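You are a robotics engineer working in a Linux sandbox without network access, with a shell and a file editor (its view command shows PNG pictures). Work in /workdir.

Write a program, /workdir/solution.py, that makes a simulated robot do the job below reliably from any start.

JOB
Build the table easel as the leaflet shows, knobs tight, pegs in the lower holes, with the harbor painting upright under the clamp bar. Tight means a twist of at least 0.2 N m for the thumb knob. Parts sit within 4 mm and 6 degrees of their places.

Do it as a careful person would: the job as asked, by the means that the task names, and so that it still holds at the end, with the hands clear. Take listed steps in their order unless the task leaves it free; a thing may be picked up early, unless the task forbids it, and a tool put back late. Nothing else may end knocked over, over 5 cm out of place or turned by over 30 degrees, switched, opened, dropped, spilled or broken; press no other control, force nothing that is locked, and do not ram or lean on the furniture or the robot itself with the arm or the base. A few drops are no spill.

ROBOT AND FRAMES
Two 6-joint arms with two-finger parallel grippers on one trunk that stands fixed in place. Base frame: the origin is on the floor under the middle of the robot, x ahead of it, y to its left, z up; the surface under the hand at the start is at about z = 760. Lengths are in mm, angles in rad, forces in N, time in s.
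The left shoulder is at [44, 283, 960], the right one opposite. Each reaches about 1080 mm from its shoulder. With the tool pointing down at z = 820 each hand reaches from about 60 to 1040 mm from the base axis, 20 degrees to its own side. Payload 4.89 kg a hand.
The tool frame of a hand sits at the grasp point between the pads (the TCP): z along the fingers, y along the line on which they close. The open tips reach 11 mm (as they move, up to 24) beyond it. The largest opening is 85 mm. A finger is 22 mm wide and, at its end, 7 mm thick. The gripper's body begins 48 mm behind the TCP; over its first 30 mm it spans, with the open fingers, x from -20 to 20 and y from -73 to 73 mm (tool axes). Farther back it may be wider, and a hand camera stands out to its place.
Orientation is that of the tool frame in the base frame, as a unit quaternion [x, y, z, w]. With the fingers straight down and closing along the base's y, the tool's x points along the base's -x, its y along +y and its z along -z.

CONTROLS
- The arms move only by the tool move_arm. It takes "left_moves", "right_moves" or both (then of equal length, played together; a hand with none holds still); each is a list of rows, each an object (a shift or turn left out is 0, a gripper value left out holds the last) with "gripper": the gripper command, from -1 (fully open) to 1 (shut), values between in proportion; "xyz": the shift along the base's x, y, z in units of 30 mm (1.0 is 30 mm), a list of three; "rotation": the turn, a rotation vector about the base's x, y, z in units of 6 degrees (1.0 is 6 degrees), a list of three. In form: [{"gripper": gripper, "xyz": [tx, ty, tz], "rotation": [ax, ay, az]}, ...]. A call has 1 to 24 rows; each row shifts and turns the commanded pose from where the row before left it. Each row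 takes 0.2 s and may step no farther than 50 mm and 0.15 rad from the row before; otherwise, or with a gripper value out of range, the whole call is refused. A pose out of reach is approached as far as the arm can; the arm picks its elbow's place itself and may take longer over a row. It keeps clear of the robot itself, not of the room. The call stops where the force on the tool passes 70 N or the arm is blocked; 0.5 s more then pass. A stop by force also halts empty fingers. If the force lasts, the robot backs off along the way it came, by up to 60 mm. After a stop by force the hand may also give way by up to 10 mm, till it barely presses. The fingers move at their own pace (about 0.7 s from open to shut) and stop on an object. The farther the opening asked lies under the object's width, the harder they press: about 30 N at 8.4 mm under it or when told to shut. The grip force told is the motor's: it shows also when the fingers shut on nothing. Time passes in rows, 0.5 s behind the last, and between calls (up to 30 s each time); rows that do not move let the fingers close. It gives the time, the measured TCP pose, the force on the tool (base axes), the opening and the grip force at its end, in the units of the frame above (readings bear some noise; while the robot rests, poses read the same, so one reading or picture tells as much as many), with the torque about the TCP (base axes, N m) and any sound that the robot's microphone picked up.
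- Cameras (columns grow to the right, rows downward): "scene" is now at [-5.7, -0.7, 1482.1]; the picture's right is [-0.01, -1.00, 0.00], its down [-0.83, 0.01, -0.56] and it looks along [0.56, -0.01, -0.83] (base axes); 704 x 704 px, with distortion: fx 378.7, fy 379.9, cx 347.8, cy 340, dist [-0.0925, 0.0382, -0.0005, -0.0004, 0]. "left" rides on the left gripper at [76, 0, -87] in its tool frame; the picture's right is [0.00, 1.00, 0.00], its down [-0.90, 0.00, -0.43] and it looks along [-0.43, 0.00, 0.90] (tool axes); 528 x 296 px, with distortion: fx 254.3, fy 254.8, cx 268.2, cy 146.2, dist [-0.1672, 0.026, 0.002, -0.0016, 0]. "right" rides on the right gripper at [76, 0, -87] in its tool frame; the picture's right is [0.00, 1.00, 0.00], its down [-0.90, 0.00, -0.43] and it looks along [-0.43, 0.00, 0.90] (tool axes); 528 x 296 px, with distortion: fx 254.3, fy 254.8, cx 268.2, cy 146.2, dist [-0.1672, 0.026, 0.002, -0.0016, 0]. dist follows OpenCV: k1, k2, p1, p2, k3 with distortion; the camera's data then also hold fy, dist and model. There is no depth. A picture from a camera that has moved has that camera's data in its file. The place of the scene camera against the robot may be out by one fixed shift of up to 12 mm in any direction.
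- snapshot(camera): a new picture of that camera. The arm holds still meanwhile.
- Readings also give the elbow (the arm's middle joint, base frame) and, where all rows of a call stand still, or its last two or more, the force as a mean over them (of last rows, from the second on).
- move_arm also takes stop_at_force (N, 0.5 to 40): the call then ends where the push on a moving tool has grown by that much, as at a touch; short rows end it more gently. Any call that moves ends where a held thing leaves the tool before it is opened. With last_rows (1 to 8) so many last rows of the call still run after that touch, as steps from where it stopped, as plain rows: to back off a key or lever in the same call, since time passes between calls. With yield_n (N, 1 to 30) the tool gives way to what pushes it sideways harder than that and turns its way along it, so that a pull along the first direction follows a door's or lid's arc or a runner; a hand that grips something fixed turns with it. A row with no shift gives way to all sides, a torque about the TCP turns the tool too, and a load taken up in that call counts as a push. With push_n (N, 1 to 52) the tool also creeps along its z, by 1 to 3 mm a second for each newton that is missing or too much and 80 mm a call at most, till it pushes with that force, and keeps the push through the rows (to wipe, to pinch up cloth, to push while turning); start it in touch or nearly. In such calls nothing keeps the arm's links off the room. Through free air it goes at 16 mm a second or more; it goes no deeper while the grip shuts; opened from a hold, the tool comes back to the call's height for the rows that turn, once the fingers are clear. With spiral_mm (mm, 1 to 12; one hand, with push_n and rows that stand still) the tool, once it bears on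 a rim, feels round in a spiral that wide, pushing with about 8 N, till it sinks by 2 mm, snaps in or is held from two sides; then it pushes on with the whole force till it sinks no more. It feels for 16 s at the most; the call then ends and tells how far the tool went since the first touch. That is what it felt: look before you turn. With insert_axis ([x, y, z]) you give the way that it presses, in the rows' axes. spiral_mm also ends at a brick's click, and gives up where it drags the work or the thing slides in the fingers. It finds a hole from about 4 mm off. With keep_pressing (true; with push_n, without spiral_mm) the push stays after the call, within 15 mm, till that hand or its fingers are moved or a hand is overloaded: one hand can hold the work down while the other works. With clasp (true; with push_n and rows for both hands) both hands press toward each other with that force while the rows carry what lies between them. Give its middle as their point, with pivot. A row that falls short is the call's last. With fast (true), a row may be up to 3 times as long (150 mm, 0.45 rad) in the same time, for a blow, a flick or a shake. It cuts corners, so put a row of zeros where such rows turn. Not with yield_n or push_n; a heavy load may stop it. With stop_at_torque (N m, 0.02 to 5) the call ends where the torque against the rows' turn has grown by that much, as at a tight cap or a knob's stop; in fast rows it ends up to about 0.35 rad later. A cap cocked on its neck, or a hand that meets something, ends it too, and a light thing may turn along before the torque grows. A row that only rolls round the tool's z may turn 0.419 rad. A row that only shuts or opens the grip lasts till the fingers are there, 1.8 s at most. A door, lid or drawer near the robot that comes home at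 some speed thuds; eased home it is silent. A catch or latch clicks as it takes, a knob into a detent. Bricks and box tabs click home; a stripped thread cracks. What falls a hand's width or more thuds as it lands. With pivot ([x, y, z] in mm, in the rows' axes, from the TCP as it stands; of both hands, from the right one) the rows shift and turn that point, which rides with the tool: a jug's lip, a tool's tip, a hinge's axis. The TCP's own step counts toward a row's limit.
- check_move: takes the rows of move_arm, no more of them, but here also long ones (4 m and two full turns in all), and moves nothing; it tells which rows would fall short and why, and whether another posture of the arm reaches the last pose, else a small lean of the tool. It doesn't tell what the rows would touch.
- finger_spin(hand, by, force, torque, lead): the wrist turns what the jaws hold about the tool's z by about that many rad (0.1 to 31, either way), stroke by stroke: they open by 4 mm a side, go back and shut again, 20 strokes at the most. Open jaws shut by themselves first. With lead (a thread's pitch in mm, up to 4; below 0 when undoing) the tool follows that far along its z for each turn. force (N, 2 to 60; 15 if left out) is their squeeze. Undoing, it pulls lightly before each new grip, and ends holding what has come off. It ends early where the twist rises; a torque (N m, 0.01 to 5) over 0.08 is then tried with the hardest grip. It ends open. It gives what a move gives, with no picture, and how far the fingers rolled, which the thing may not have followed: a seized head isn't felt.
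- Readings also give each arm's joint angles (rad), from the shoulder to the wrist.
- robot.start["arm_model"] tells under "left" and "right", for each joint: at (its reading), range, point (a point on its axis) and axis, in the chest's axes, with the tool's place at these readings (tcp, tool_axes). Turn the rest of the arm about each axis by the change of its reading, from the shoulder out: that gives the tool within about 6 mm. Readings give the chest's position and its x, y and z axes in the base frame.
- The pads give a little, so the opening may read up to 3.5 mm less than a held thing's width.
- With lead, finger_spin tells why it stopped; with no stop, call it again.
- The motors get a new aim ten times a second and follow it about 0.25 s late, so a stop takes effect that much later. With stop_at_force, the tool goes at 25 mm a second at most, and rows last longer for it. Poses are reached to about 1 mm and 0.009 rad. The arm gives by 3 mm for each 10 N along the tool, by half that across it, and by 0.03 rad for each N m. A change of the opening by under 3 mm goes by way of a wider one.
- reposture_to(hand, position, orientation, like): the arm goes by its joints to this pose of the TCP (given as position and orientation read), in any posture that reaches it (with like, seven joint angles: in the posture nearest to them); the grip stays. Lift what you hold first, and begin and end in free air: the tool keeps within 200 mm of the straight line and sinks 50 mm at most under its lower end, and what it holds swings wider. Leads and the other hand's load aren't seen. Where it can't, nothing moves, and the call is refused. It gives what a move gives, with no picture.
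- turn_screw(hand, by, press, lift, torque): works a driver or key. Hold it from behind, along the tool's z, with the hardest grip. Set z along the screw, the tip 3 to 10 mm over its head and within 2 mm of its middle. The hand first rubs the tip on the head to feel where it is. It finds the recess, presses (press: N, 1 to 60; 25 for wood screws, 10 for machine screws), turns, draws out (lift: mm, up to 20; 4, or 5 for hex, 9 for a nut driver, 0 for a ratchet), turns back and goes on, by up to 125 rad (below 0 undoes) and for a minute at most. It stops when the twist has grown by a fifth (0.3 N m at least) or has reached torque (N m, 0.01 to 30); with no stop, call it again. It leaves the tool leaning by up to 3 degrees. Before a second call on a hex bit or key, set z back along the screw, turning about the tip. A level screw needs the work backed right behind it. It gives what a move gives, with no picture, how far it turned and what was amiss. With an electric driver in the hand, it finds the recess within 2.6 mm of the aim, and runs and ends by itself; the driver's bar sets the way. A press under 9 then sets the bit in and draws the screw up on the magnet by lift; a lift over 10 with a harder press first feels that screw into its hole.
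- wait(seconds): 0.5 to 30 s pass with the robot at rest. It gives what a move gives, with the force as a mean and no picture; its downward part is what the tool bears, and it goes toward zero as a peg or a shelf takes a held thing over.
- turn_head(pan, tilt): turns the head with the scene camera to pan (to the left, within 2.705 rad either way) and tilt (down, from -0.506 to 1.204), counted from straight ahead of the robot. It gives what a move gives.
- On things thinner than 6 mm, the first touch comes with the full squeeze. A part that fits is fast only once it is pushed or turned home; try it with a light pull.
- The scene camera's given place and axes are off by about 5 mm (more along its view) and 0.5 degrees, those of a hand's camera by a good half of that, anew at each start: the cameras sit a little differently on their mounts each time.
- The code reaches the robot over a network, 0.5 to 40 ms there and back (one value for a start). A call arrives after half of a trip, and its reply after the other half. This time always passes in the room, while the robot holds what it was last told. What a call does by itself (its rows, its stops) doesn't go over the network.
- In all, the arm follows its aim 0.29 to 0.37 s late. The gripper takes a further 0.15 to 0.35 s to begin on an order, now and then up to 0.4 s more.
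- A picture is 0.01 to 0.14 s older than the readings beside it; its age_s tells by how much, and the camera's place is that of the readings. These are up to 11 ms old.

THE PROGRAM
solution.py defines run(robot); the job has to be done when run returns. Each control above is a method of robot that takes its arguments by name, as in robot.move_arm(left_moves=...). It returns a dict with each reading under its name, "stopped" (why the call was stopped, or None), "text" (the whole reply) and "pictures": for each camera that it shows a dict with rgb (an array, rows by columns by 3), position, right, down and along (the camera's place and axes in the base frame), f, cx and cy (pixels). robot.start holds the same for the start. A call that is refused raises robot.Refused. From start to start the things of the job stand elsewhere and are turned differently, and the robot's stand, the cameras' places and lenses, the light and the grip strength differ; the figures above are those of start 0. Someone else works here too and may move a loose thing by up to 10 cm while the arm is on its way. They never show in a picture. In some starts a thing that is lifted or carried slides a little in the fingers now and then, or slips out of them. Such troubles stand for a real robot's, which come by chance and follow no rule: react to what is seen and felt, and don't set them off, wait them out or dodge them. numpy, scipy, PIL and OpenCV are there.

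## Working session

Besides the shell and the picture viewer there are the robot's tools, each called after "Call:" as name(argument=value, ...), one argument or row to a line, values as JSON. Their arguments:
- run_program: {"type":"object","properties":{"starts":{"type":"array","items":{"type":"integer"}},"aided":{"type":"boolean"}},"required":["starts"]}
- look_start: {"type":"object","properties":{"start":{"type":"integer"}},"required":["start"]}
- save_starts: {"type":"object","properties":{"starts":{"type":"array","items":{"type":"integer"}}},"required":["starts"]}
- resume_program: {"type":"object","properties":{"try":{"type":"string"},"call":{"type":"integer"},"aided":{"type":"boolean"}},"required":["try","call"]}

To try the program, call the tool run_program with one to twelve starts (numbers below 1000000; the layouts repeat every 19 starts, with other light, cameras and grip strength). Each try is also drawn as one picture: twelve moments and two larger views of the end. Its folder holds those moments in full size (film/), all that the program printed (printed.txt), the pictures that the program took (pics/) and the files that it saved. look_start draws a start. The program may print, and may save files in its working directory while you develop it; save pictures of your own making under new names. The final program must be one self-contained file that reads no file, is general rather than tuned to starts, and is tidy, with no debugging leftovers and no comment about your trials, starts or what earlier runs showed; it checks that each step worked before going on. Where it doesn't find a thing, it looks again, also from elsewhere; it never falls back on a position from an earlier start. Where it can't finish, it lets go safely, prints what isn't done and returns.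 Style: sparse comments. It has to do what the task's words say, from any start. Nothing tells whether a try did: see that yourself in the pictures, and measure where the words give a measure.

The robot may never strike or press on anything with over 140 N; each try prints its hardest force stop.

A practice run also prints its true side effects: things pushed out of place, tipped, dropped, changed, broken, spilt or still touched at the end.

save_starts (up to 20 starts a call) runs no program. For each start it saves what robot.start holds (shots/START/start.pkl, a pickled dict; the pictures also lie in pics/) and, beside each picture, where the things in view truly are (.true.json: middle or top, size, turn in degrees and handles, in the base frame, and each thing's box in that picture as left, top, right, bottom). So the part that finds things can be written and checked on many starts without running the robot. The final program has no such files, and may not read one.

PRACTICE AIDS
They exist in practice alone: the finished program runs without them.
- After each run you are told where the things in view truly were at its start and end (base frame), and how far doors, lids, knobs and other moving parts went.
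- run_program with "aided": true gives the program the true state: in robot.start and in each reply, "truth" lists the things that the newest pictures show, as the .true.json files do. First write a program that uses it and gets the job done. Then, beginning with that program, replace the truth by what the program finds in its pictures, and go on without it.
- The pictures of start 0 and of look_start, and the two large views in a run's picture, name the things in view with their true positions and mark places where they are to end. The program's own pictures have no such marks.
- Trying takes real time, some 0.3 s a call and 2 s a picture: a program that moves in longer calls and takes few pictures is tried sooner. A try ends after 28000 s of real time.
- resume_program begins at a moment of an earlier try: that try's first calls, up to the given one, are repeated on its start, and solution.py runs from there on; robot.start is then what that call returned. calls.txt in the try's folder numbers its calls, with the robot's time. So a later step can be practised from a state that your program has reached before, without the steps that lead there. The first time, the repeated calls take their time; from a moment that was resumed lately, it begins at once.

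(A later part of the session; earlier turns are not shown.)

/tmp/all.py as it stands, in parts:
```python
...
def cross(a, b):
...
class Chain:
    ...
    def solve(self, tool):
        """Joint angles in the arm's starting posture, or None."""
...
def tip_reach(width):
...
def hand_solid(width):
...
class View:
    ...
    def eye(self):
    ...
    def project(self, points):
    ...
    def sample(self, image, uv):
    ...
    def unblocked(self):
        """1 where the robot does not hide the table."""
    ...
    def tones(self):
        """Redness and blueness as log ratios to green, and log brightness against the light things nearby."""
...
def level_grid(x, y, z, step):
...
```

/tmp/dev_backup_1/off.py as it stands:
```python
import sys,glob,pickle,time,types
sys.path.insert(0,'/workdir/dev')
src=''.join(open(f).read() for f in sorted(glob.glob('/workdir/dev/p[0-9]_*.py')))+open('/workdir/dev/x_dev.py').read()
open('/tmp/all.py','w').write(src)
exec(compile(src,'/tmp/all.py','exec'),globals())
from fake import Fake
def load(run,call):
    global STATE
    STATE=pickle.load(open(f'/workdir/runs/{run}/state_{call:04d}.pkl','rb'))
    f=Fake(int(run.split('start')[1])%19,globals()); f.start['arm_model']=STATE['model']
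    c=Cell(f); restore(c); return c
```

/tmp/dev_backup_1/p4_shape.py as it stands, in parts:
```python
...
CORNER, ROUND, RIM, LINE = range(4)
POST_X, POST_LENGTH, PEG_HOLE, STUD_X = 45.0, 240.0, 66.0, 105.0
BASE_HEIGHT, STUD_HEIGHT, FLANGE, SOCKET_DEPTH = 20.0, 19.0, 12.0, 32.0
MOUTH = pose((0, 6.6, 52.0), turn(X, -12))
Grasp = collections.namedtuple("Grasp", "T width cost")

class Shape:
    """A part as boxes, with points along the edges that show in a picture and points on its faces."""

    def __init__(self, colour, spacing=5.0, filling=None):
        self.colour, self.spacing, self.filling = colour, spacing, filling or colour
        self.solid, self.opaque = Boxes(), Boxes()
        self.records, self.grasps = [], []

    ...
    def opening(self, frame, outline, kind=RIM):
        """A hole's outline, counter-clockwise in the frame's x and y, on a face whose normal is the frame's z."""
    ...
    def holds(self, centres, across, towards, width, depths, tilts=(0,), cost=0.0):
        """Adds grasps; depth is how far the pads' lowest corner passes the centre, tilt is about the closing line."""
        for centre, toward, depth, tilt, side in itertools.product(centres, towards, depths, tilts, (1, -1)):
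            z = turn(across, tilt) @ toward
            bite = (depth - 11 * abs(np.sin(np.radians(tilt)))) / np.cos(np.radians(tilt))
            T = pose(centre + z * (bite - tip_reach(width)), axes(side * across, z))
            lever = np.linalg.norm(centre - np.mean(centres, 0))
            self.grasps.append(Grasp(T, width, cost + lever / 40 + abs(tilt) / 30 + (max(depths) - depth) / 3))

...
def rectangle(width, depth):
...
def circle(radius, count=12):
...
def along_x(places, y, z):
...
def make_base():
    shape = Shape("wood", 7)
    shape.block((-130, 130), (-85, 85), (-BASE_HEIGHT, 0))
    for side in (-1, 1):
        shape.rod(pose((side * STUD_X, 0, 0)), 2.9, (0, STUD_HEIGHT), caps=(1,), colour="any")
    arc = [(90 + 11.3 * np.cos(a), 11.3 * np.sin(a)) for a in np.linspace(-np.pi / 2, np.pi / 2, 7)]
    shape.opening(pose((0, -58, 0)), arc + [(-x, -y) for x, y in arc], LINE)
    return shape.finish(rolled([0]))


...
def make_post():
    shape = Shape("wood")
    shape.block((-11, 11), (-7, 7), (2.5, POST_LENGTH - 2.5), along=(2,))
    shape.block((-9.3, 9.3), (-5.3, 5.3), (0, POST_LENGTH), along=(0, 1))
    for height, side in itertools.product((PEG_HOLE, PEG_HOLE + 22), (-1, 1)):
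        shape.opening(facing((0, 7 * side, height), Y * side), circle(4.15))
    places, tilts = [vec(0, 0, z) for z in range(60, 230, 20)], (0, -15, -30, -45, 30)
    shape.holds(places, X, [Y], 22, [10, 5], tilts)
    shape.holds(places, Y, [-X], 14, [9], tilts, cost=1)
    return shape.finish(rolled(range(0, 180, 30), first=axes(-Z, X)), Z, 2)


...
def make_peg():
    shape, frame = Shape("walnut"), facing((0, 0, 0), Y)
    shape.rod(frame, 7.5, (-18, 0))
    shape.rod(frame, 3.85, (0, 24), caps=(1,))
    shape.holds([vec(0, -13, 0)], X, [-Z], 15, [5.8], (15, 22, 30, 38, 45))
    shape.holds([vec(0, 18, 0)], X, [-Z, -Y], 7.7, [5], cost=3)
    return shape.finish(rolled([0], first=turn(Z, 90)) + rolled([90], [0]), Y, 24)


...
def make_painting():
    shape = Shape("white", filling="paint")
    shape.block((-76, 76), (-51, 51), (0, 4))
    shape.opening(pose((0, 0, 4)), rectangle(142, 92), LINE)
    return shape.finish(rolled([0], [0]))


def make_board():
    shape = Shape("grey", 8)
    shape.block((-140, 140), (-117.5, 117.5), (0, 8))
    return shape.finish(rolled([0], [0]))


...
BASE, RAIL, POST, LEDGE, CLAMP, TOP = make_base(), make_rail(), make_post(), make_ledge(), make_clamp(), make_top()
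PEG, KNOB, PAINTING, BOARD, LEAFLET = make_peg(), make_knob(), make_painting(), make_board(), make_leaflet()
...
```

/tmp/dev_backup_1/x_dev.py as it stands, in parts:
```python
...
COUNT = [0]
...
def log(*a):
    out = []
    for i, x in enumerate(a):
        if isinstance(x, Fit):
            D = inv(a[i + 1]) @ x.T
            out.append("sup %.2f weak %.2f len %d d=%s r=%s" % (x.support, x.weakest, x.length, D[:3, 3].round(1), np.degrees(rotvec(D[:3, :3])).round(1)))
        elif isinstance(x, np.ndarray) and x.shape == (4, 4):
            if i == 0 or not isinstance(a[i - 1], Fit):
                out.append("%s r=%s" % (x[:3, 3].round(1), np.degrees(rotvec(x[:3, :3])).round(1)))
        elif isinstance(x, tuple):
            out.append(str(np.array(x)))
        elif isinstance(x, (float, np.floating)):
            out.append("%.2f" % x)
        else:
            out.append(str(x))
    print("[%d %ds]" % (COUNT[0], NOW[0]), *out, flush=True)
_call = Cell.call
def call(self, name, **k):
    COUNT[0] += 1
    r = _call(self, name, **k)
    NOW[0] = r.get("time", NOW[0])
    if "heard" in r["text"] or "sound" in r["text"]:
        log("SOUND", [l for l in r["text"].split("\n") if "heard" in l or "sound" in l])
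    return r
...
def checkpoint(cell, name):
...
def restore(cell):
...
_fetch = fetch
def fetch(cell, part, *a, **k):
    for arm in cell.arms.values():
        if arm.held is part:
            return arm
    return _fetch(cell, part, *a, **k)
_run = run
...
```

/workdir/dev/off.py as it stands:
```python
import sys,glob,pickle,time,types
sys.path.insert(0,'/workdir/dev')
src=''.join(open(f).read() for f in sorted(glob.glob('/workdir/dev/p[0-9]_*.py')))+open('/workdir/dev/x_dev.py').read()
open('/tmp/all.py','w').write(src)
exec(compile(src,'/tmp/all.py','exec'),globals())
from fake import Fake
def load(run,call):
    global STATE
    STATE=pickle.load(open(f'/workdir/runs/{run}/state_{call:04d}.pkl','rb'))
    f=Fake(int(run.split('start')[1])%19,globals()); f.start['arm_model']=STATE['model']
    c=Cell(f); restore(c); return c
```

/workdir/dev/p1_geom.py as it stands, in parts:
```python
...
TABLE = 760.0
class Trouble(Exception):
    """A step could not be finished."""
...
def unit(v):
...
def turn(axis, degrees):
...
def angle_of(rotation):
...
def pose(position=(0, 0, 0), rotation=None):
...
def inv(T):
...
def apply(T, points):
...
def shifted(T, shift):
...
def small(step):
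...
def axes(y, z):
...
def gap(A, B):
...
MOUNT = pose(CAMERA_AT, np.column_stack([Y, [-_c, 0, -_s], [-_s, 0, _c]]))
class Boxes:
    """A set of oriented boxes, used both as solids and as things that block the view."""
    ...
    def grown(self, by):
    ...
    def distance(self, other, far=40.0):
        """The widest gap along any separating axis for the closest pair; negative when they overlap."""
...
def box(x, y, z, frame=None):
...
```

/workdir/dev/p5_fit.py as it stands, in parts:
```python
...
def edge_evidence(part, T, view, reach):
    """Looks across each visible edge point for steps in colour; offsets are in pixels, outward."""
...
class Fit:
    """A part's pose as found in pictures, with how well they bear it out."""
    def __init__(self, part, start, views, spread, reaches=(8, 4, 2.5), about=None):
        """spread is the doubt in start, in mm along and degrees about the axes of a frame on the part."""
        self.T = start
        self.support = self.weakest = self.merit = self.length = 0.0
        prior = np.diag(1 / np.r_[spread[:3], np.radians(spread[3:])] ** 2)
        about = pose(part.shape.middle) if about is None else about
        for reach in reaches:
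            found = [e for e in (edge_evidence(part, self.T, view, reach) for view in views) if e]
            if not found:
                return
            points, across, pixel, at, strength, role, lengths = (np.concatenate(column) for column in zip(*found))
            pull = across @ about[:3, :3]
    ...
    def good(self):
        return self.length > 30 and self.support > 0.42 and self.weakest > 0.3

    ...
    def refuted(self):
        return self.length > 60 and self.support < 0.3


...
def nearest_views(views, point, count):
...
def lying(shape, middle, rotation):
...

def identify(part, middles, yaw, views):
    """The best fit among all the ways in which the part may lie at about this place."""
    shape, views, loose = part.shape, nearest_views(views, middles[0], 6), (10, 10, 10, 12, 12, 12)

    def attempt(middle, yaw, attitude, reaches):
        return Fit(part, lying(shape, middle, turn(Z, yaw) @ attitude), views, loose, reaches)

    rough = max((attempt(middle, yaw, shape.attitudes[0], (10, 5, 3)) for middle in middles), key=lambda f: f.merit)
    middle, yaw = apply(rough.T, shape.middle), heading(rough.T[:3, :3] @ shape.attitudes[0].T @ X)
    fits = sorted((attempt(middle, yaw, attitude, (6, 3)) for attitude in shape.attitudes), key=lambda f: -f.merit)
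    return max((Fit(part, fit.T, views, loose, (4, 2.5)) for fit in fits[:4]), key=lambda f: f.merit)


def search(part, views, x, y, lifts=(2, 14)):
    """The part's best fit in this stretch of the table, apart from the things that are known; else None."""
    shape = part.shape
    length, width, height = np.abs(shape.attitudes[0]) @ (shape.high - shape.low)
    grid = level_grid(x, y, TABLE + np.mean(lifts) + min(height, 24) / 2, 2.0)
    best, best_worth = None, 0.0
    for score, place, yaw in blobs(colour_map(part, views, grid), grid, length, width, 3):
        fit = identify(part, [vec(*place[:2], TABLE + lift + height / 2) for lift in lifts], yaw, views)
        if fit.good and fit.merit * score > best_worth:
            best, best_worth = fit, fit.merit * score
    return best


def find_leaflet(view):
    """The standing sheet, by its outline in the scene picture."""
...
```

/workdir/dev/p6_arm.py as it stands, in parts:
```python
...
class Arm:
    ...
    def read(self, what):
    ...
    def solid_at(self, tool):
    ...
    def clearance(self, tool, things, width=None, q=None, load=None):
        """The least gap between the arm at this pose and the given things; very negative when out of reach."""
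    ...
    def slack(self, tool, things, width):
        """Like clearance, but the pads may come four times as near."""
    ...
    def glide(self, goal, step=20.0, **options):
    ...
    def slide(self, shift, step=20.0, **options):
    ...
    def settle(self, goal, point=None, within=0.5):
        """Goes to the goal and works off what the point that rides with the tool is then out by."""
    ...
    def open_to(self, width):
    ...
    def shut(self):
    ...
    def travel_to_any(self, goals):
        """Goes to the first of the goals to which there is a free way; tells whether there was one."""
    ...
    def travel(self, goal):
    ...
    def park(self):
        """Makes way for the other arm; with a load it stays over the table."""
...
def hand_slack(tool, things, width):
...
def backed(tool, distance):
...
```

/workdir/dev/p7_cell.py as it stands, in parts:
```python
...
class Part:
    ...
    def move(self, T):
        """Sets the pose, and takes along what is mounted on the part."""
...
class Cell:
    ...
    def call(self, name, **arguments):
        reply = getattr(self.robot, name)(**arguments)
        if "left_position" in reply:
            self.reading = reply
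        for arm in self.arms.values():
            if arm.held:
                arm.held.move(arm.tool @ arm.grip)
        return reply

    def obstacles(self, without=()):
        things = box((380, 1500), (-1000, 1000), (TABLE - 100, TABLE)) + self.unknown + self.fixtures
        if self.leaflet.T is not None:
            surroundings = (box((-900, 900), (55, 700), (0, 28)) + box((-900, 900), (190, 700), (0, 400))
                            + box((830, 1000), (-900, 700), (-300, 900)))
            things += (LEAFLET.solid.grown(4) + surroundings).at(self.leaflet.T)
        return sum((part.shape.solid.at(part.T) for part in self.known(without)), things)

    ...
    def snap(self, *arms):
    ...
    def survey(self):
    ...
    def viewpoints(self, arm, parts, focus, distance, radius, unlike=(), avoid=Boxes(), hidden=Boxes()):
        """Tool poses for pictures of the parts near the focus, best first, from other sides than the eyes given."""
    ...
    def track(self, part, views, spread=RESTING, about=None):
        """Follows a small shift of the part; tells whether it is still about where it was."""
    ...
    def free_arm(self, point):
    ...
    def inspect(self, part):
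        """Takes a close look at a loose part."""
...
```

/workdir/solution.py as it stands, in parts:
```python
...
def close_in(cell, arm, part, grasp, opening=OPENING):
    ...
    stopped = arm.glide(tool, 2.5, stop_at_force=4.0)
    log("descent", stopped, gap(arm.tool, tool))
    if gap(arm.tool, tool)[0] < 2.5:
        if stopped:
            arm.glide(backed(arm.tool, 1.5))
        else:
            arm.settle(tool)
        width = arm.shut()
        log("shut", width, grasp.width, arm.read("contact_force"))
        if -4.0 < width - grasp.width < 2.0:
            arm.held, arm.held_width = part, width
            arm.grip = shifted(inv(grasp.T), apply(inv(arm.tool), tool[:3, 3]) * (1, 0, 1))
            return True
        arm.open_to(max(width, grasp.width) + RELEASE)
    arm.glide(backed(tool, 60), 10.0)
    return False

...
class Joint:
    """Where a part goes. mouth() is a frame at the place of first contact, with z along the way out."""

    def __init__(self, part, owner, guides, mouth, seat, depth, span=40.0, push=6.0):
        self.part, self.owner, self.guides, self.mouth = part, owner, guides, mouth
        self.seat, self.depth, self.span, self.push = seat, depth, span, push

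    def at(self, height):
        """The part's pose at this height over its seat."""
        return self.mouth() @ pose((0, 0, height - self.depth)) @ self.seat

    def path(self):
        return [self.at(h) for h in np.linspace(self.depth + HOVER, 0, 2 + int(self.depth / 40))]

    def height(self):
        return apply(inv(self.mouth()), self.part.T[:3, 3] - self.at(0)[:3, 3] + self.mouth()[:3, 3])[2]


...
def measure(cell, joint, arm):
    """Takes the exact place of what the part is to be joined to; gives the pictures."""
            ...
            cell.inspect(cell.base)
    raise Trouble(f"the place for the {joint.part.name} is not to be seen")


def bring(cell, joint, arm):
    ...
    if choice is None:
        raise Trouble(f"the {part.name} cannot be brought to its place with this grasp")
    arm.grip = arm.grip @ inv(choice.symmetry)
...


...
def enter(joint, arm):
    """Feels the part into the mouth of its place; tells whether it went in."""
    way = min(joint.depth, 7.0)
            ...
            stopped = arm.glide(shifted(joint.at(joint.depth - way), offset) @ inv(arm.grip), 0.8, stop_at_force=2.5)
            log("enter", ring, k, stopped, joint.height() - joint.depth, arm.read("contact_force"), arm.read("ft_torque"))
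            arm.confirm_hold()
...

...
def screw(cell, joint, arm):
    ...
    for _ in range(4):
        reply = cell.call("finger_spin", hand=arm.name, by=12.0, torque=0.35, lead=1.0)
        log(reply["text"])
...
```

```bash
cd /workdir && python - <<'EOF'
f='dev/p4_shape.py'; s=open(f).read()
s=s.replace('Grasp = collections.namedtuple("Grasp", "T width cost")','Grasp = collections.namedtuple("Grasp", "T width cost scoop", defaults=[0.0, None])')
s=s.replace('''    def __init__(self, colour, spacing=5.0, filling=None):
        self.colour, self.spacing, self.filling = colour, spacing, filling or colour
''','''    def __init__(self, colour, spacing=5.0, filling=None, proof=0.42):
        self.colour, self.spacing, self.filling, self.proof = colour, spacing, filling or colour, proof
''')
s=s.replace('''        """Adds grasps; depth is how far the pads' lowest corner passes the centre, tilt is about the closing line."""''',
'''        """Adds grasps: depth is how far the pads pass the centre; tilts, the best first, are about the closing line."""''')
s=s.replace('cost + lever / 40 + abs(tilt) / 30 +','cost + lever / 40 + abs(tilt - tilts[0]) / 30 +')
s=s.replace('(0, -15, -30, -45, 30)','(-30, -15, 0, -45, 30)')
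s=s.replace('(15, 22, 30, 38, 45))','(22, 15, 30, 38, 45))')
s=s.replace('Shape("grey", 8)','Shape("grey", 8, proof=0.3)')
s=s.replace('''    shape.opening(pose((0, 0, 4)), rectangle(142, 92), LINE)
''','''    shape.opening(pose((0, 0, 4)), rectangle(142, 92), LINE)
    shape.holds(along_x((0, -8, 8), 44, 2), Z, [-Y], 4, [8])
    edges = [(X, 76), (-X, 76), (Y, 51), (-Y, 51)]
    for (out, far), along, pitch, side in itertools.product(edges, (0, -25, 25), (34, 39), (1, -1)):
        edge = pose(far * out + along * np.cross(Z, out), axes(Z, -out))
        tool = pose((0, 0, SCOOP_BITE - tip_reach(4)), turn(Z, 90 - 90 * side))
        scoop = edge @ pose(rotation=turn(X, pitch)) @ shifted(tool, SCOOP_OPENING / 2 * Y)
        shape.grasps.append(Grasp(edge @ shifted(tool, 2 * Y), 4, 1 + abs(along) / 25 + (pitch - 34) / 5, scoop))
''')
s=s.replace('''MOUTH = pose(''','''LEDGE_AT, PAINTING_AT, CLAMP_AT, TOP_DEPTH = 73.5, 89.0, 191.0, 14.0
SCOOP_BITE, SCOOP_OPENING = 6.0, 16.0
MOUTH = pose(''')
s=s.replace('''    shape.opening(pose((0, -58, 0)), arc + [(-x, -y) for x, y in arc], LINE)
''','''    shape.opening(pose((0, -58, 0)), arc + [(-x, -y) for x, y in arc], LINE)
    shape.holds([apply(MOUTH, -12 * Z)], MOUTH[:3, 1], [-MOUTH[:3, 2]], 30, [18])
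''')
open(f,'w').write(s)

f='dev/p5_fit.py'; s=open(f).read()
s=s.replace('        self.T = start\n','        self.T, self.proof = start, part.shape.proof\n')
s=s.replace('self.support > 0.42 and self.weakest > 0.3','self.support > self.proof and self.weakest > 0.7 * self.proof')
s=s.replace('self.support < 0.3\n','self.support < 0.7 * self.proof\n')
s=s.replace('''def identify(part''','''def right_way_up(T, views):
    """The painting's pose, turned so that its sea, the bluest band of the picture, is at the bottom."""
    band, blueness = level_grid((-60, 60), (16, 32), 4, 3.0), 0.0
    turned = T @ pose(rotation=turn(Z, 180))
    for view in nearest_views(views, T[:3, 3], 4):
        red, blue, _ = view.tones()
        spots = [view.project(apply(frame, band)) for frame in (T, turned)]
        seen = view.sample(view.unblocked(), spots[0]) * view.sample(view.unblocked(), spots[1])
        blueness += (seen * (view.sample(blue - red, spots[0]) - view.sample(blue - red, spots[1]))).sum()
    return turned if blueness > 0 else T


def identify(part''')
s=s.replace('''            best, best_worth = fit, fit.merit * score
    return best
''','''            best, best_worth = fit, fit.merit * score
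    if best and shape is PAINTING:
        best.T = right_way_up(best.T, views)
    return best
''')
open(f,'w').write(s)
EOF
cat > dev/p8_grasp.py <<'EOF'


# ---------------------------------------------------------------- choosing grasps

OPENING, RELEASE, ENOUGH = 14.0, 8.0, 4.0
Choice = collections.namedtuple("Choice", "worth arm grasp symmetry")


def lowest(values):
    """The least of the slacks, or the first that is too small."""
    least = 9.0
    for value in values:
        least = min(least, value)
        if least < ENOUGH:
            break
    return least


def taking_slack(arm, T, grasp, things):
    tool = T @ grasp.T if grasp.scoop is None else shifted(T @ grasp.scoop, 1.5 * Z)
    width = grasp.width + OPENING if grasp.scoop is None else SCOOP_OPENING
    stations = [(tool, width), (tool, grasp.width), (backed(tool, 25), width), (backed(tool, 60), 85),
                (shifted(tool, 50 * Z), grasp.width)]
    return lowest(arm.slack(T, things, w) for T, w in stations)


def setting_slack(arm, path, grasp, things):
    tools = [T @ grasp.T for T in path]
    stations = [(backed(tools[-1], d), grasp.width + RELEASE) for d in (0, 30, 60)]
    return lowest(arm.slack(T, things, w) for T, w in stations + [(T, grasp.width) for T in tools[:-1]])


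def best_symmetry(arm, part, grasp, slack, T):
    """The way round that suits the arm best, for a part that looks the same in several."""
    options = []
    for S in part.shape.symmetries:
        room = slack(S)
        if room >= ENOUGH:
            q = arm.chain.solve(T @ S @ (grasp.T if grasp.scoop is None else grasp.scoop))
            strain = 0.6 if q is None else 0.3 * abs(q[5]) + 2 * max(0.0, 0.6 - arm.chain.margin(q))
            options.append(Choice(room / 3 - strain - 0.005 * max(0.0, -arm.side * T[1, 3]), arm, grasp, S))
    return max(options, key=lambda choice: choice.worth, default=None)


def way_to_take(cell, part, arm, grasp):
    things = cell.obstacles(without=[part])
    if hand_slack(grasp.T, part.shape.solid, grasp.width + OPENING) < 2:
        return None
    return best_symmetry(arm, part, grasp, lambda S: taking_slack(arm, part.T @ S, grasp, things), part.T)


def way_to_set(cell, part, arm, grasp, path):
    things = cell.obstacles(without=[part])
    return best_symmetry(arm, part, grasp._replace(scoop=None),
                         lambda S: setting_slack(arm, [T @ S for T in path], grasp, things), path[-1])


def plan_direct(cell, part, path):
    """The best grasp with which one hand can both take the part and set it; else None."""
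    best, best_worth = None, -np.inf
    for grasp, arm in itertools.product(part.shape.grasps, cell.arms.values()):
        if 5.8 - grasp.cost < best_worth:
            break
        taking = way_to_take(cell, part, arm, grasp)
        setting = taking and way_to_set(cell, part, arm, grasp, path)
        if setting and taking.worth + setting.worth - grasp.cost > best_worth:
            best, best_worth = taking, taking.worth + setting.worth - grasp.cost
    return best


def hands_slack(first, second):
    """The room between two hands on one part, while one comes and the other goes."""
    return lowest(hand_slack(backed(a.T, d), hand_solid(round(b.width)).at(b.T), a.width + RELEASE)
                  for a, b in ((first, second), (second, first)) for d in (0, 25, 60))


def meeting_places(cell, part, giver, first, second):
    """Poses of the part in the air at which both arms can hold it, best first."""
    things, arms, options = cell.obstacles(without=[part]), (giver, giver.other), []
    random = np.random.default_rng(0)
    for rotation in Rotation.random(2500, random).as_matrix():
        T = lying(part.shape, apply(cell.leaflet.T, random.uniform([-380, -270, 110], [380, -130, 330])), rotation)
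        tools = T @ first.T, T @ second.T
        if min(tool[2, 2] < 0.35 and tool[0, 2] > -0.5 for tool in tools):
            joints = [arm.chain.solve(tool) for arm, tool in zip(arms, tools)]
            margin = min(0.6, *(arm.chain.margin(q) for arm, q in zip(arms, joints)))
            if margin > 0.25:
                options.append((margin - (T[2, 3] - TABLE) / 600 - 0.05 * sum(abs(q[5]) for q in joints), T, joints))
    places = []
    for _, T, joints in sorted(options, key=lambda option: -option[0]):
        if len(places) < 4 and part.shape.solid.at(T).distance(things) > 30:
            links = [sum(arm.links(q), Boxes()).grown(18) for arm, q in zip(arms, joints)]
            if lowest(arm.slack(backed(T @ grasp.T, d), things.grown(18) + other, 85) for d in (0, 70)
                      for arm, grasp, other in zip(arms, (first, second), links[::-1])) > 8:
                places.append(T)
    return places


def plan_handover(cell, part, path):
    """A grasp to take the part, one for the other hand that suits its place, and where the hands may meet."""
    pairs, grasps = [], part.shape.grasps
    for giver in cell.arms.values():
        takings = filter(None, (way_to_take(cell, part, giver, grasp) for grasp in grasps))
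        settings = filter(None, (way_to_set(cell, part, giver.other, grasp, path) for grasp in grasps if grasp.scoop is None))
        for taking, setting in itertools.product(takings, settings):
            worth = taking.worth + setting.worth - taking.grasp.cost - setting.grasp.cost
            for S in part.shape.symmetries[::max(1, len(part.shape.symmetries) // 4)]:
                pairs.append((worth, taking, setting.grasp._replace(T=S @ setting.grasp.T)))
    pairs.sort(key=lambda pair: -pair[0])
    roomy = ((worth + room / 3, taking, second) for worth, taking, second in pairs
             if (room := hands_slack(taking.grasp, second)) >= ENOUGH)
    for _, taking, second in sorted(itertools.islice(roomy, 30), key=lambda pair: -pair[0])[:10]:
        places = meeting_places(cell, part, taking.arm, taking.grasp, second)
        if places:
            return taking, second, places
    raise Trouble(f"the {part.name} cannot be grasped where it lies")


def free_places(cell, part, rotations, near, room):
    """Poses in which the part would lie free on the table, nearest first."""
    spots = apply(cell.leaflet.T, level_grid((-540, 541), (-280, -40), 0, 15.0).reshape(-1, 3))
    things, solid = cell.obstacles(without=[part], table=False), part.solid().at(inv(part.T))
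    for spot, rotation in itertools.product(sorted(spots, key=lambda spot: np.linalg.norm(spot - near)), rotations):
        T = lying(part.shape, spot, rotation)
        corners = solid.at(T).corners()
        T = shifted(T, (TABLE - corners[:, 2].min()) * Z)
        if apply(inv(cell.leaflet.T), corners)[:, 1].min() > -300 and solid.at(T).distance(things) > room:
            yield T


# ---------------------------------------------------------------- taking and putting down

GRIPPED = (3, 0.6, 3, 0.7, 5, 0.7)


def check_grip(arm, views):
    """Measures how the part lies in the hand; tells whether it was seen there."""
    part, pad = arm.held, inv(arm.grip) @ pose((0, 0, 15))
    starts = [np.eye(4)] + [small(np.r_[x, 0, z, 0, np.radians(tilt), 0]) for x, z, tilt in (
        (0, 6, 0), (6, 0, 0), (-6, 0, 0), (0, 0, 8), (0, 0, -8))]
    fit = max((Fit(part, part.T @ pad @ D @ inv(pad), views, GRIPPED, (12, 6, 3, 2.5), pad) for D in starts),
              key=lambda fit: fit.merit)
    log("grip", part.name, fit, part.T)
    if fit.good:
        arm.grip = inv(arm.tool) @ fit.T
        part.move(fit.T)
    return fit.good


def stays_put(cell, arm, part):
    """A last look before the fingers get near; tells whether the part is still there."""
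    fit = Fit(part, part.T, cell.snap(arm), (0.7, 0.7, 0.4, 0.7, 0.7, 0.7), (6, 3, 2.5))
    log("last look", part.name, fit, part.T)
    if fit.good:
        part.move(fit.T)
    return not fit.refuted


def pinch(arm, part, grasp, opening):
    """Brings the fingers around the part and shuts them; tells whether they hold it as meant."""
    tool = part.T @ grasp.T
    arm.settle(backed(tool, 28))
    stopped = arm.slide(28 * tool[:3, 2], 2.5, stop_at_force=4.0)
    log("descent", stopped and "stopped", gap(arm.tool, tool))
    if gap(arm.tool, tool)[0] > 3.0:
        return False
    if stopped:
        arm.slide(-1.5 * tool[:3, 2])
    else:
        arm.settle(tool, within=0.7)
    width = arm.shut()
    log("shut", width, grasp.width, arm.read("contact_force"))
    if not max(0.8, grasp.width - 4.0) < width < grasp.width + 2.0:
        arm.open_to(max(width, grasp.width) + opening)
        return False
    arm.held, arm.held_width = part, width
    arm.grip = shifted(inv(grasp.T), apply(inv(arm.tool), tool[:3, 3]) * (1, 0, 1))
    return True


def scoop(arm, part, grasp):
    """Slips one finger under a thin thing's edge, pinches it and swings it up; tells whether it came along."""
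    tool = part.T @ grasp.scoop
    inward = unit(tool[:3, 2] * (1, 1, 0))
    arm.settle(shifted(tool, 5 * Z - 10 * inward))
    stopped = arm.slide(-7.5 * Z, 0.5, stop_at_force=2.0)
    log("scoop down", stopped and "stopped", arm.tool[:3, 3] - tool[:3, 3], arm.read("contact_force"))
    arm.slide(0.8 * Z)
    stopped = arm.slide(inward * (1.5 + (tool[:3, 3] - arm.tool[:3, 3]) @ inward), 1.0, stop_at_force=4.0)
    log("scoop in", stopped and "stopped", arm.tool[:3, 3] - tool[:3, 3], arm.read("contact_force"))
    arm.cell.snap(arm, arm.other)
    log("scoop shut", arm.shut(), arm.read("contact_force"))
    arm.slide(75 * Z + 18 * inward, 4.0)
    width = float(arm.read("width"))
    log("scoop up", width, arm.read("contact_force"))
    if width < 0.8:
        arm.open_to(SCOOP_OPENING)
        return False
    arm.held, arm.held_width, arm.grip = part, min(width, grasp.width), inv(grasp.T)
    return True


def take(cell, arm, part, grasp):
    """Takes a lying part; tells whether the hand has it."""
    meant = grasp.T if grasp.scoop is None else grasp.scoop
    arm.other.park()
    arm.open_to(85)
    arm.travel(backed(part.T @ meant, 60))
    if not stays_put(cell, arm, part):
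        return False
    arm.open_to(grasp.width + OPENING if grasp.scoop is None else SCOOP_OPENING)
    arm.glide(backed(part.T @ meant, 32))
    if stays_put(cell, arm, part) and (pinch(arm, part, grasp, OPENING) if grasp.scoop is None else scoop(arm, part, grasp)):
        return True
    arm.slide(-45 * arm.tool[:3, 2], 8.0)
    return False


def lift(arm, height=50.0):
    arm.slide(8 * Z, 3.0, stop_at_force=25.0)
    arm.slide((height - 8) * Z, 12.0)


def let_go(arm):
    arm.held = None
    arm.open_to(arm.width + RELEASE + 1)
    arm.slide(-20 * arm.tool[:3, 2], 4.0, stop_at_force=10.0)
    arm.slide(-40 * arm.tool[:3, 2], 15.0)


def hand_over(cell, giver, grasp, places):
    part, taker = giver.held, giver.other
    if not giver.travel_to_any([T @ inv(giver.grip) for T in places]):
        raise Trouble(f"the {part.name} cannot be handed over")
    for _ in range(3):
        views = cell.look(taker, [part], part.middle, 200, 80)
        check_grip(giver, views + cell.snap(giver))
        taker.travel(backed(part.T @ grasp.T, 75))
        check_grip(giver, views[-1:] + cell.snap(giver, taker))
        taker.open_to(grasp.width + RELEASE + 2)
        if pinch(taker, part, grasp, RELEASE):
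            let_go(giver)
            return taker
        taker.slide(-70 * taker.tool[:3, 2], 8.0)
    raise Trouble(f"the {part.name} could not be handed over")


def fetch(cell, part, path):
    """Gets the part into a hand with a grasp that suits the path to its place; gives that hand."""
    for _ in range(5):
        cell.inspect(part)
        taking, second, places = plan_direct(cell, part, path), None, None
        if taking is None:
            taking, second, places = plan_handover(cell, part, path)
        arm = taking.arm
        log("plan", part.name, arm.name, taking.worth, taking.grasp.cost, taking.grasp.T, second and second.T)
        part.T = part.T @ taking.symmetry
        if take(cell, arm, part, taking.grasp):
            lift(arm)
            checkpoint(cell, "lifted " + part.name)
            return arm if second is None else hand_over(cell, arm, second, places)
    raise Trouble(f"the {part.name} could not be taken")


def set_down(cell, arm, places):
    """Puts the held part down at the first of the places that the hand can reach."""
    part, grasp = arm.held, Grasp(inv(arm.grip), arm.held_width)
    things = cell.obstacles(without=[part])
    suitable = (T for T in places if setting_slack(arm, [shifted(T, 45 * Z), T], grasp, things) >= ENOUGH)
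    if not arm.travel_to_any([shifted(T @ grasp.T, 45 * Z) for T in itertools.islice(suitable, 6)]):
        raise Trouble(f"there is no place to put the {part.name} down")
    arm.slide(-52 * Z, 2.0, stop_at_force=3.0 if part.shape is not BASE else 9.0)
    let_go(arm)


def free_hands(cell):
    """Puts down whatever is held, and draws empty hands back from where they were stopped."""
    for arm in cell.arms.values():
        part = arm.held
        if part:
            rotations = [turn(Z, yaw) @ attitude for attitude in part.shape.attitudes[:8] for yaw in (-90, -45, 0, 45)]
            set_down(cell, arm, itertools.islice(free_places(cell, part, rotations, part.middle, 12), 3000))
        elif arm.clearance(arm.tool, cell.obstacles()) < 16:
            arm.open_to(arm.held_width + RELEASE)
            arm.slide(-60 * arm.tool[:3, 2], 4.0, stop_at_force=10.0)
EOF
cat > dev/p9_job.py <<'EOF'


# ---------------------------------------------------------------- joining parts

STANDOFF, HOVER = 42.0, 9.0


class Joint:
    """Where a part goes. mouth() is a frame at the place of first contact, with z along the way out."""

    def __init__(self, part, owner, guides, mouth, depth, seat=np.eye(4), span=40.0, push=8.0):
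        self.part, self.owner, self.guides, self.mouth = part, owner, guides, mouth
        self.seat, self.depth, self.span, self.push = seat, depth, span, push

    def at(self, height):
        """The part's pose at this height over its seat."""
        return self.mouth() @ pose((0, 0, height - self.depth)) @ self.seat

    def path(self):
        return [self.at(h) for h in np.linspace(self.depth + STANDOFF, 0, 3 + int(self.depth / 40))]

    def offset(self):
        return self.mouth()[:3, :3].T @ (self.part.T[:3, 3] - self.at(0)[:3, 3])

    def height(self):
        return self.offset()[2]

    def tilt(self):
        return min(gap(self.part.T @ S, self.at(0))[1] for S in self.part.shape.symmetries)

    def look(self, cell, arm, parts, count=2):
        return cell.look(arm, parts, self.mouth()[:3, 3], 170 + self.span / 2, self.span, count)


def measure(cell, joint):
    """Takes the exact place of what the part is to be joined to."""
    for _ in range(3):
        arm = cell.free_arm(joint.part.middle)
        arm.other.park()
        views = joint.look(cell, arm, joint.guides)
        if all([cell.track(guide, views) for guide in joint.guides]):
            return
        cell.inspect(cell.base)
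    raise Trouble(f"the place for the {joint.part.name} is not to be seen")


def bring(cell, joint, arm):
    """Carries the part to a stand over its place, and brings the other hand's camera there to watch."""
    part, watcher = joint.part, arm.other
    choice = way_to_set(cell, part, arm, Grasp(inv(arm.grip), arm.held_width), joint.path())
    if choice is None:
        raise Trouble(f"the {part.name} cannot be brought to its place with this grasp")
    arm.grip = arm.grip @ inv(choice.symmetry)
    part.T = arm.tool @ arm.grip
    tools = [T @ inv(arm.grip) for T in joint.path()]
    watcher.park()
    arm.travel(tools[0])
    swept = sum((arm.solid_at(T) + arm.load().at(T) for T in tools + [backed(tools[-1], 60)]), Boxes())
    near = joint.at(joint.depth + HOVER)
    here, part.T = part.T, near
    spots = cell.viewpoints(watcher, joint.guides + [part], joint.mouth()[:3, 3], 170 + joint.span / 2, joint.span,
                            [(near @ inv(arm.grip) @ MOUNT)[:3, 3]], swept, arm.solid_at(near @ inv(arm.grip)))
    part.T = here
    watcher.open_to(85)
    watcher.travel_to_any(spots)


def align(cell, joint, arm):
    """Comes nearer as both cameras confirm the part and its place; tells whether the place is still there."""
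    for height in (HOVER, HOVER / 2, HOVER / 2, HOVER / 2):
        views, before = cell.snap(arm, arm.other), joint.offset()
        check_grip(arm, views)
        for guide in joint.guides:
            fit = Fit(guide, guide.T, views, (0.6, 0.6, 0.6, 0.4, 0.4, 0.4), (6, 3, 2.5))
            log("still", guide.name, fit, guide.T)
            if fit.refuted:
                return False
            if fit.good:
                guide.move(fit.T)
        surprise = np.linalg.norm(joint.offset() - before)
        log("align", surprise, joint.offset() - joint.depth * Z, joint.tilt())
        goal = joint.at(joint.depth + height) @ inv(arm.grip)
        if height < HOVER and surprise < 1.0:
            return True
        arm.settle(goal, joint.mouth()[:3, 3], 0.8)
    return True


def enter(joint, arm):
    """Feels the part into the mouth of its place; tells whether it went in."""
    way, mouth = min(joint.depth, 7.0), joint.mouth()
    for ring, count in ((0.0, 1), (1.2, 6), (2.4, 10)):
        for k in range(count):
            aside = mouth[:3, :3] @ turn(Z, 360 * k / count) @ X * ring
            arm.settle(shifted(joint.at(joint.depth + 2.5), aside) @ inv(arm.grip), mouth[:3, 3], 0.45)
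            stopped = arm.slide(-mouth[:3, 2] * (joint.height() - joint.depth + way), 0.8, stop_at_force=3.0)
            log("enter", ring, k, stopped and "stopped", joint.offset() - joint.depth * Z, arm.read("contact_force"), arm.read("ft_torque"))
            if joint.height() < joint.depth - way + 2.5:
                return True
            arm.slide(mouth[:3, 2] * (joint.depth + 2.5 - joint.height()), 2.0)
    return False


def drive(joint, arm):
    """Slides the part home."""
    out = joint.mouth()[:3, 2]
    if joint.height() > 8:
        stopped = arm.slide(-out * (joint.height() - 6), 3.0, stop_at_force=joint.push)
        log("slide", stopped and "stopped", joint.offset(), arm.read("contact_force"), arm.read("ft_torque"))
    stopped = arm.slide(-out * (joint.height() + 8), 0.9, stop_at_force=joint.push)
    log("home", stopped and "stopped", joint.offset(), arm.read("contact_force"), arm.read("ft_torque"))


def screw(cell, joint, arm):
    """Sets the knob on its stud and turns it till the twist rises; tells whether it did."""
    mouth = joint.mouth()[:3, 3]
    arm.other.park()
    arm.settle(joint.at(joint.depth + 3) @ inv(arm.grip), mouth, 0.4)
    stopped = arm.slide(-Z * (joint.height() + 1), 0.7, stop_at_force=2.0)
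    log("touch", stopped and "stopped", joint.offset(), arm.read("contact_force"))
    arm.held = None
    for _ in range(3):
        reply = cell.call("finger_spin", hand=arm.name, by=24.0, torque=0.35, lead=1.0)
        log("spin", reply["stopped"], reply["text"].split("fingers rolled")[-1].replace("\n", " "), arm.tool[:3, 3])
        arm.aim = arm.tool
        if reply["stopped"]:
            break
    joint.part.T = joint.at(0)
    arm.slide(40 * Z)
    return bool(reply["stopped"])


def attach(cell, joint, arm):
    for _ in range(3):
        bring(cell, joint, arm)
        if align(cell, joint, arm):
            break
        arm.glide(joint.path()[0] @ inv(arm.grip))
        arm.other.park()
        arm.park()
        measure(cell, joint)
    checkpoint(cell, "aligned " + joint.part.name)
    if joint.part.shape is KNOB:
        screw(cell, joint, arm)
    elif enter(joint, arm):
        drive(joint, arm)
        cell.snap(arm.other)
        let_go(arm)
    else:
        arm.glide(joint.path()[0] @ inv(arm.grip))
        raise Trouble(f"the {joint.part.name} did not go in")


def seated(cell, joint):
    """Looks whether the part is in its place."""
    part, views = joint.part, cell.snap(*cell.arms.values())
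    for again in (False, True):
        if again:
            arm = cell.free_arm(part.middle)
            arm.other.park()
            views = cell.look(arm, [part], part.middle, 170 + joint.span / 2, 2 * joint.span)
        if cell.track(part, views):
            log("result", joint.offset(), joint.tilt())
            if np.abs(joint.offset()).max() < 3.0 and (joint.tilt() < 4.5 or len(part.shape.symmetries) > 2):
                return True
    return False


def mount(cell, joint):
    part = joint.part
    for _ in range(ATTEMPTS):
        try:
            measure(cell, joint)
            attach(cell, joint, fetch(cell, part, joint.path()))
            if seated(cell, joint):
                part.placed = True
                joint.owner.carried.append(part)
                return
        except Trouble as trouble:
            print(f"Trying again: {trouble}.")
            free_hands(cell)
    raise Trouble(f"the {part.name} is not in its place")


def face_front(cell):
    """Turns the base, by the rail that is screwed to it, till its front can be worked on."""
    base, home = cell.base, apply(cell.leaflet.T, (0, -165, 0))
    rotations = [turn(Z, yaw) @ cell.leaflet.T[:3, :3] for yaw in (0, -10, 10)]
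    for _ in range(ATTEMPTS):
        if angle_of(base.T[:3, :3].T @ rotations[0]) < 25 and np.linalg.norm(base.middle - home) < 90:
            return
        try:
            places = list(itertools.islice(free_places(cell, base, rotations, home, 8), 12))
            if places:
                set_down(cell, fetch(cell, base, [shifted(places[0], 45 * Z), places[0]]), places)
        except Trouble as trouble:
            print(f"Trying again: {trouble}.")
            free_hands(cell)
        cell.inspect(base)


def along_posts(cell, height):
    """A frame midway between the posts, this far from their lower ends."""
    left, right = sorted(cell.posts, key=lambda post: apply(inv(cell.rail.T), post.middle)[0])
    ends = [apply(post.T, height * Z) for post in (left, right)]
    z = unit(left.T[:3, 2] + right.T[:3, 2])
    return pose(np.mean(ends, 0), axes(np.cross(z, ends[1] - ends[0]), z))


def peg_hole(cell, post):
    front = -post.T[:3, 1] * np.sign(post.T[:3, 1] @ cell.rail.T[:3, 1])
    return pose(apply(post.T, PEG_HOLE * Z) + 7 * front, axes(post.T[:3, 2], front))


def joints(cell):
    """The leaflet's steps in their order."""
    base, rail, posts = cell.base, cell.rail, cell.posts

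    def on(part, frame):
        return lambda: part.T @ frame

    def tops():
        return along_posts(cell, POST_LENGTH)

    def shelf():
        return along_posts(cell, PAINTING_AT) @ pose((0, -8.5, 0), turn(X, 15)) @ pose(8 * Z)

    steps = [Joint(rail, base, [base], on(base, pose(STUD_HEIGHT * Z)), STUD_HEIGHT, span=125)]
    for knob, side in zip(cell.knobs, (1, -1)):
        steps.append(Joint(knob, rail, [base], on(base, pose((side * STUD_X, 0, STUD_HEIGHT))), STUD_HEIGHT - FLANGE, span=60))
    for post, side in zip(posts, (1, -1)):
        steps.append(Joint(post, rail, [rail], on(rail, MOUTH @ pose(side * POST_X * X)), SOCKET_DEPTH, push=12))
    for peg, post in zip(cell.pegs, posts):
        steps.append(Joint(peg, post, [post], functools.partial(peg_hole, cell, post), 24, pose(rotation=turn(X, -90)), push=4))
    return steps + [
        Joint(cell.ledge, rail, posts, tops, POST_LENGTH - LEDGE_AT, span=70, push=5),
        Joint(cell.painting, rail, posts, shelf, 8, pose(rotation=turn(X, -15)) @ pose(51 * Z, turn(X, 90)), 90, 2.5),
        Joint(cell.clamp, rail, posts, tops, POST_LENGTH - CLAMP_AT, span=70, push=4),
        Joint(cell.top, rail, posts, tops, TOP_DEPTH, span=70, push=10)]


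ATTEMPTS = 1


def run(robot):
    cell = Cell(robot)
    if not restore(cell):
        cell.survey()
    for joint in joints(cell):
        if not joint.part.placed:
            checkpoint(cell, joint.part.name)
            if joint.part is cell.posts[0]:
                face_front(cell)
            mount(cell, joint)
    checkpoint(cell, "end")
    for arm in cell.arms.values():
        arm.park()
EOF
python - <<'EOF'
f='/workdir/dev/p7_cell.py'; s=open(f).read()
s=s.replace('''    def obstacles(self, without=()):
        things = box((380, 1500), (-1000, 1000), (TABLE - 100, TABLE)) + self.unknown + self.fixtures
''','''    def obstacles(self, without=(), table=True):
        things = self.unknown + self.fixtures
        if table:
            things += box((380, 1500), (-1000, 1000), (TABLE - 100, TABLE))
''')
s=s.replace('''            if arm.held:
                arm.held.move(arm.tool @ arm.grip)
''','''            if arm.held:
                arm.held.move(arm.tool @ arm.grip)
''')
open(f,'w').write(s)
f='/workdir/dev/x_dev.py'; s=open(f).read()
s=s.replace('''            out.append("sup %.2f''','''            draw(x, a[0])
            out.append("sup %.2f''')
s=s.replace('''_call = Cell.call''','''_Fit_init = Fit.__init__
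def _init(self, part, start, views, *a, **k):
    self.part, self.views = part, views
    _Fit_init(self, part, start, views, *a, **k)
Fit.__init__ = _init
DRAW = [True]
def draw(fit, name):
    if not DRAW[0]:
        return
    ims = []
    for v in fit.views[:4]:
        im = np.clip(255 * (v.rgb / 255.) ** 0.8 * 1.15, 0, 255).astype(np.uint8)
        im = cv2.resize(im, None, fx=2, fy=2, interpolation=cv2.INTER_CUBIC)
        e = edge_evidence(fit.part, fit.T, v, 2.5)
        if e is not None:
            uv = (v.project(apply(fit.T, e[0])) + .5) * 2 - .5
            m = (e[4] * np.exp(-.5 * (e[3] / np.maximum(1, .6 / e[2])[:, None]) ** 2)).max(1)
            for p, k, r in zip(uv, m, e[5]):
                cv2.circle(im, tuple(int(t) for t in np.round(p * 16)), 20, ((0, 255, 0) if r else (0, 255, 255)) if k > .4 else ((255, 0, 255) if r else (0, 0, 255)), -1, cv2.LINE_AA, 4)
        ims.append(im[::-1, ::-1])
    if ims and len({i.shape for i in ims}) == 1:
        ims += [ims[0] * 0] * (len(ims) == 3)
        im = np.hstack(ims) if len(ims) < 3 else np.vstack([np.hstack(ims[:2]), np.hstack(ims[2:])])
        cv2.imwrite("fit_%04d_%s_%s%d.jpg" % (COUNT[0], name.replace(" ", ""), fit.part.name.split()[-1], fit.part.T[1, 3] > 0), im[:, :, ::-1], [cv2.IMWRITE_JPEG_QUALITY, 80])
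_call = Cell.call''')
s=s.replace('''    if "heard" in r["text"]''','''    if r["stopped"] and "as much as was asked" not in r["stopped"] and name != "finger_spin":
        log("STOP", name, r["stopped"])
    if "heard" in r["text"]''')
s=s.replace('''            return arm
    return _fetch(cell, part, *a, **k)''','''            if way_to_set(cell, part, arm, Grasp(inv(arm.grip), arm.held_width), a[0]) is None:
                g = Grasp(inv(arm.grip), arm.held_width)
                for second in part.shape.grasps:
                    if second.scoop is None and way_to_set(cell, part, arm.other, second, a[0]) and hands_slack(g, second) >= ENOUGH:
                        places = meeting_places(cell, part, arm, g, second)
                        if places:
                            return hand_over(cell, arm, second, places)
            return arm
    return _fetch(cell, part, *a, **k)
_measure = measure
SKIP = [True]
def measure(cell, joint):
    skip, SKIP[0] = SKIP[0] and any(a.held for a in cell.arms.values()), False
    if not skip:
        _measure(cell, joint)''')
open(f,'w').write(s)
EOF
cat > dev/t_plan.py <<'EOF'
exec(open('/workdir/dev/off.py').read())
DRAW[0]=False
c=load('006_start0',317)
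for j in joints(c):
    p=j.part
    if p.placed: continue
    t=time.time()
    k=plan_direct(c,p,j.path())
    if k: log(p.name,k.arm.name,k.worth,k.grasp.cost,k.grasp.T,k.grasp.scoop is not None,way_to_set(c,p,k.arm,k.grasp,j.path()).worth,time.time()-t)
    if not k or p is c.painting:
        k,s,pl=plan_handover(c,p,j.path()); log(p.name,'handover',k.arm.name,k.worth,k.grasp.T,s.T,len(pl),pl[0],time.time()-t)
    p.T=j.at(0); p.placed=True
EOF
OMP_NUM_THREADS=1 python dev/t_plan.py
```

```text
[317 0s] post left 1.12 0.00 [  0.  -16.5 149.5] r=[-90.7  90.7  52.4] False 1.89 4.58
[317 0s] post left 2.59 0.00 [  0.  -16.5 149.5] r=[-90.7  90.7  52.4] False 2.96 0.12
[317 0s] peg right 2.04 0.00 [  0.  -21.5  21. ] r=[-115.2  115.2   22.4] False 2.65 1.78Traceback (most recent call last):
  File "/workdir/dev/t_plan.py", line 11, in <module>
    k,s,pl=plan_handover(c,p,j.path()); log(p.name,'handover',k.arm.name,k.worth,k.grasp.T,s.T,len(pl),pl[0],time.time()-t)
           ~~~~~~~~~~~~~^^^^^^^^^^^^^^
  File "/tmp/all.py", line 1518, in plan_handover
    raise Trouble(f"the {part.name} cannot be grasped where it lies")
Trouble: the peg cannot be grasped where it lies
```

```bash
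cd /workdir && cat > /tmp/t.py <<'EOF'
exec(open('/workdir/dev/off.py').read())
c=load('006_start0',317)
J=joints(c)
for j in J[3:6]: j.part.T=j.at(0)
j=J[6]; p=j.part
log(p.T, c.pegs[0].T, [b.T for b in c.boards])
th=c.obstacles(without=[p])
for g in p.shape.grasps[:10]:
    for a in c.arms.values():
        log(a.name,g.cost,g.T, hand_slack(g.T,p.shape.solid,g.width+OPENING), max(taking_slack(a,p.T@S,g,th) for S in p.shape.symmetries), max(setting_slack(a,[T@S for T in j.path()],g,th) for S in p.shape.symmetries))
EOF
OMP_NUM_THREADS=1 python /tmp/t.py
```

```text
[317 0s] [ 618.1 -364.9  775.4] r=[  0.2   2.4 -89.4] [ 721.9 -178.9  899. ] r=[-12.7   5.6 -83.5] [array([[  -0.  ,    1.  ,    0.  ,  679.77],
       [  -1.  ,   -0.  ,    0.  , -300.2 ],
       [   0.  ,    0.  ,    1.  ,  760.  ],
       [   0.  ,    0.  ,    0.  ,    1.  ]]), array([[   0.  ,    1.  ,    0.  ,  679.64],
       [  -1.  ,    0.  ,    0.  , -300.12],
       [   0.  ,    0.  ,    1.  ,  760.  ],
       [   0.  ,    0.  ,    0.  ,    1.  ]])]
[317 0s] left 0.00 [  0.  -21.5  21. ] r=[-115.2 -115.2  -22.4] 20 -8.37 1.92
[317 0s] right 0.00 [  0.  -21.5  21. ] r=[-115.2 -115.2  -22.4] 20 -33.82 9.00
[317 0s] left 0.00 [  0.  -21.5  21. ] r=[-115.2  115.2   22.4] 20 -8.37 1.88
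[317 0s] right 0.00 [  0.  -21.5  21. ] r=[-115.2  115.2   22.4] 20 -8.37 9.00
[317 0s] left 0.23 [  0.  -18.5  20.7] r=[-119.3 -119.3  -15.7] 20 -8.23 8.57
[317 0s] right 0.23 [  0.  -18.5  20.7] r=[-119.3 -119.3  -15.7] 20 -32.72 9.00
[317 0s] left 0.23 [  0.  -18.5  20.7] r=[-119.3  119.3   15.7] 20 -8.23 8.54
[317 0s] right 0.23 [  0.  -18.5  20.7] r=[-119.3  119.3   15.7] 20 -8.23 9.00
[317 0s] left 0.27 [  0.  -25.1  20.9] r=[-110.4 -110.4  -29.6] 20 -8.55 4.20
[317 0s] right 0.27 [  0.  -25.1  20.9] r=[-110.4 -110.4  -29.6] 20 -28.09 9.00
[317 0s] left 0.27 [  0.  -25.1  20.9] r=[-110.4  110.4   29.6] 20 -8.55 4.16
[317 0s] right 0.27 [  0.  -25.1  20.9] r=[-110.4  110.4   29.6] 20 -8.55 9.00
[317 0s] left 0.53 [  0.  -28.8  20.3] r=[-105.4 -105.4  -36.3] 20 -8.76 9.00
[317 0s] right 0.53 [  0.  -28.8  20.3] r=[-105.4 -105.4  -36.3] 20 -8.76 9.00
[317 0s] left 0.53 [  0.  -28.8  20.3] r=[-105.4  105.4   36.3] 20 -8.76 9.00
[317 0s] right 0.53 [  0.  -28.8  20.3] r=[-105.4  105.4   36.3] 20 -8.76 9.00
[317 0s] left 0.77 [  0.  -32.3  19.3] r=[-100.8 -100.8  -41.8] 20 -8.95 9.00
[317 0s] right 0.77 [  0.  -32.3  19.3] r=[-100.8 -100.8  -41.8] 20 -8.95 9.00
[317 0s] left 0.77 [  0.  -32.3  19.3] r=[-100.8  100.8   41.8] 20 -8.95 9.00
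[317 0s] right 0.77 [  0.  -32.3  19.3] r=[-100.8  100.8   41.8] 20 -8.95 9.00
```

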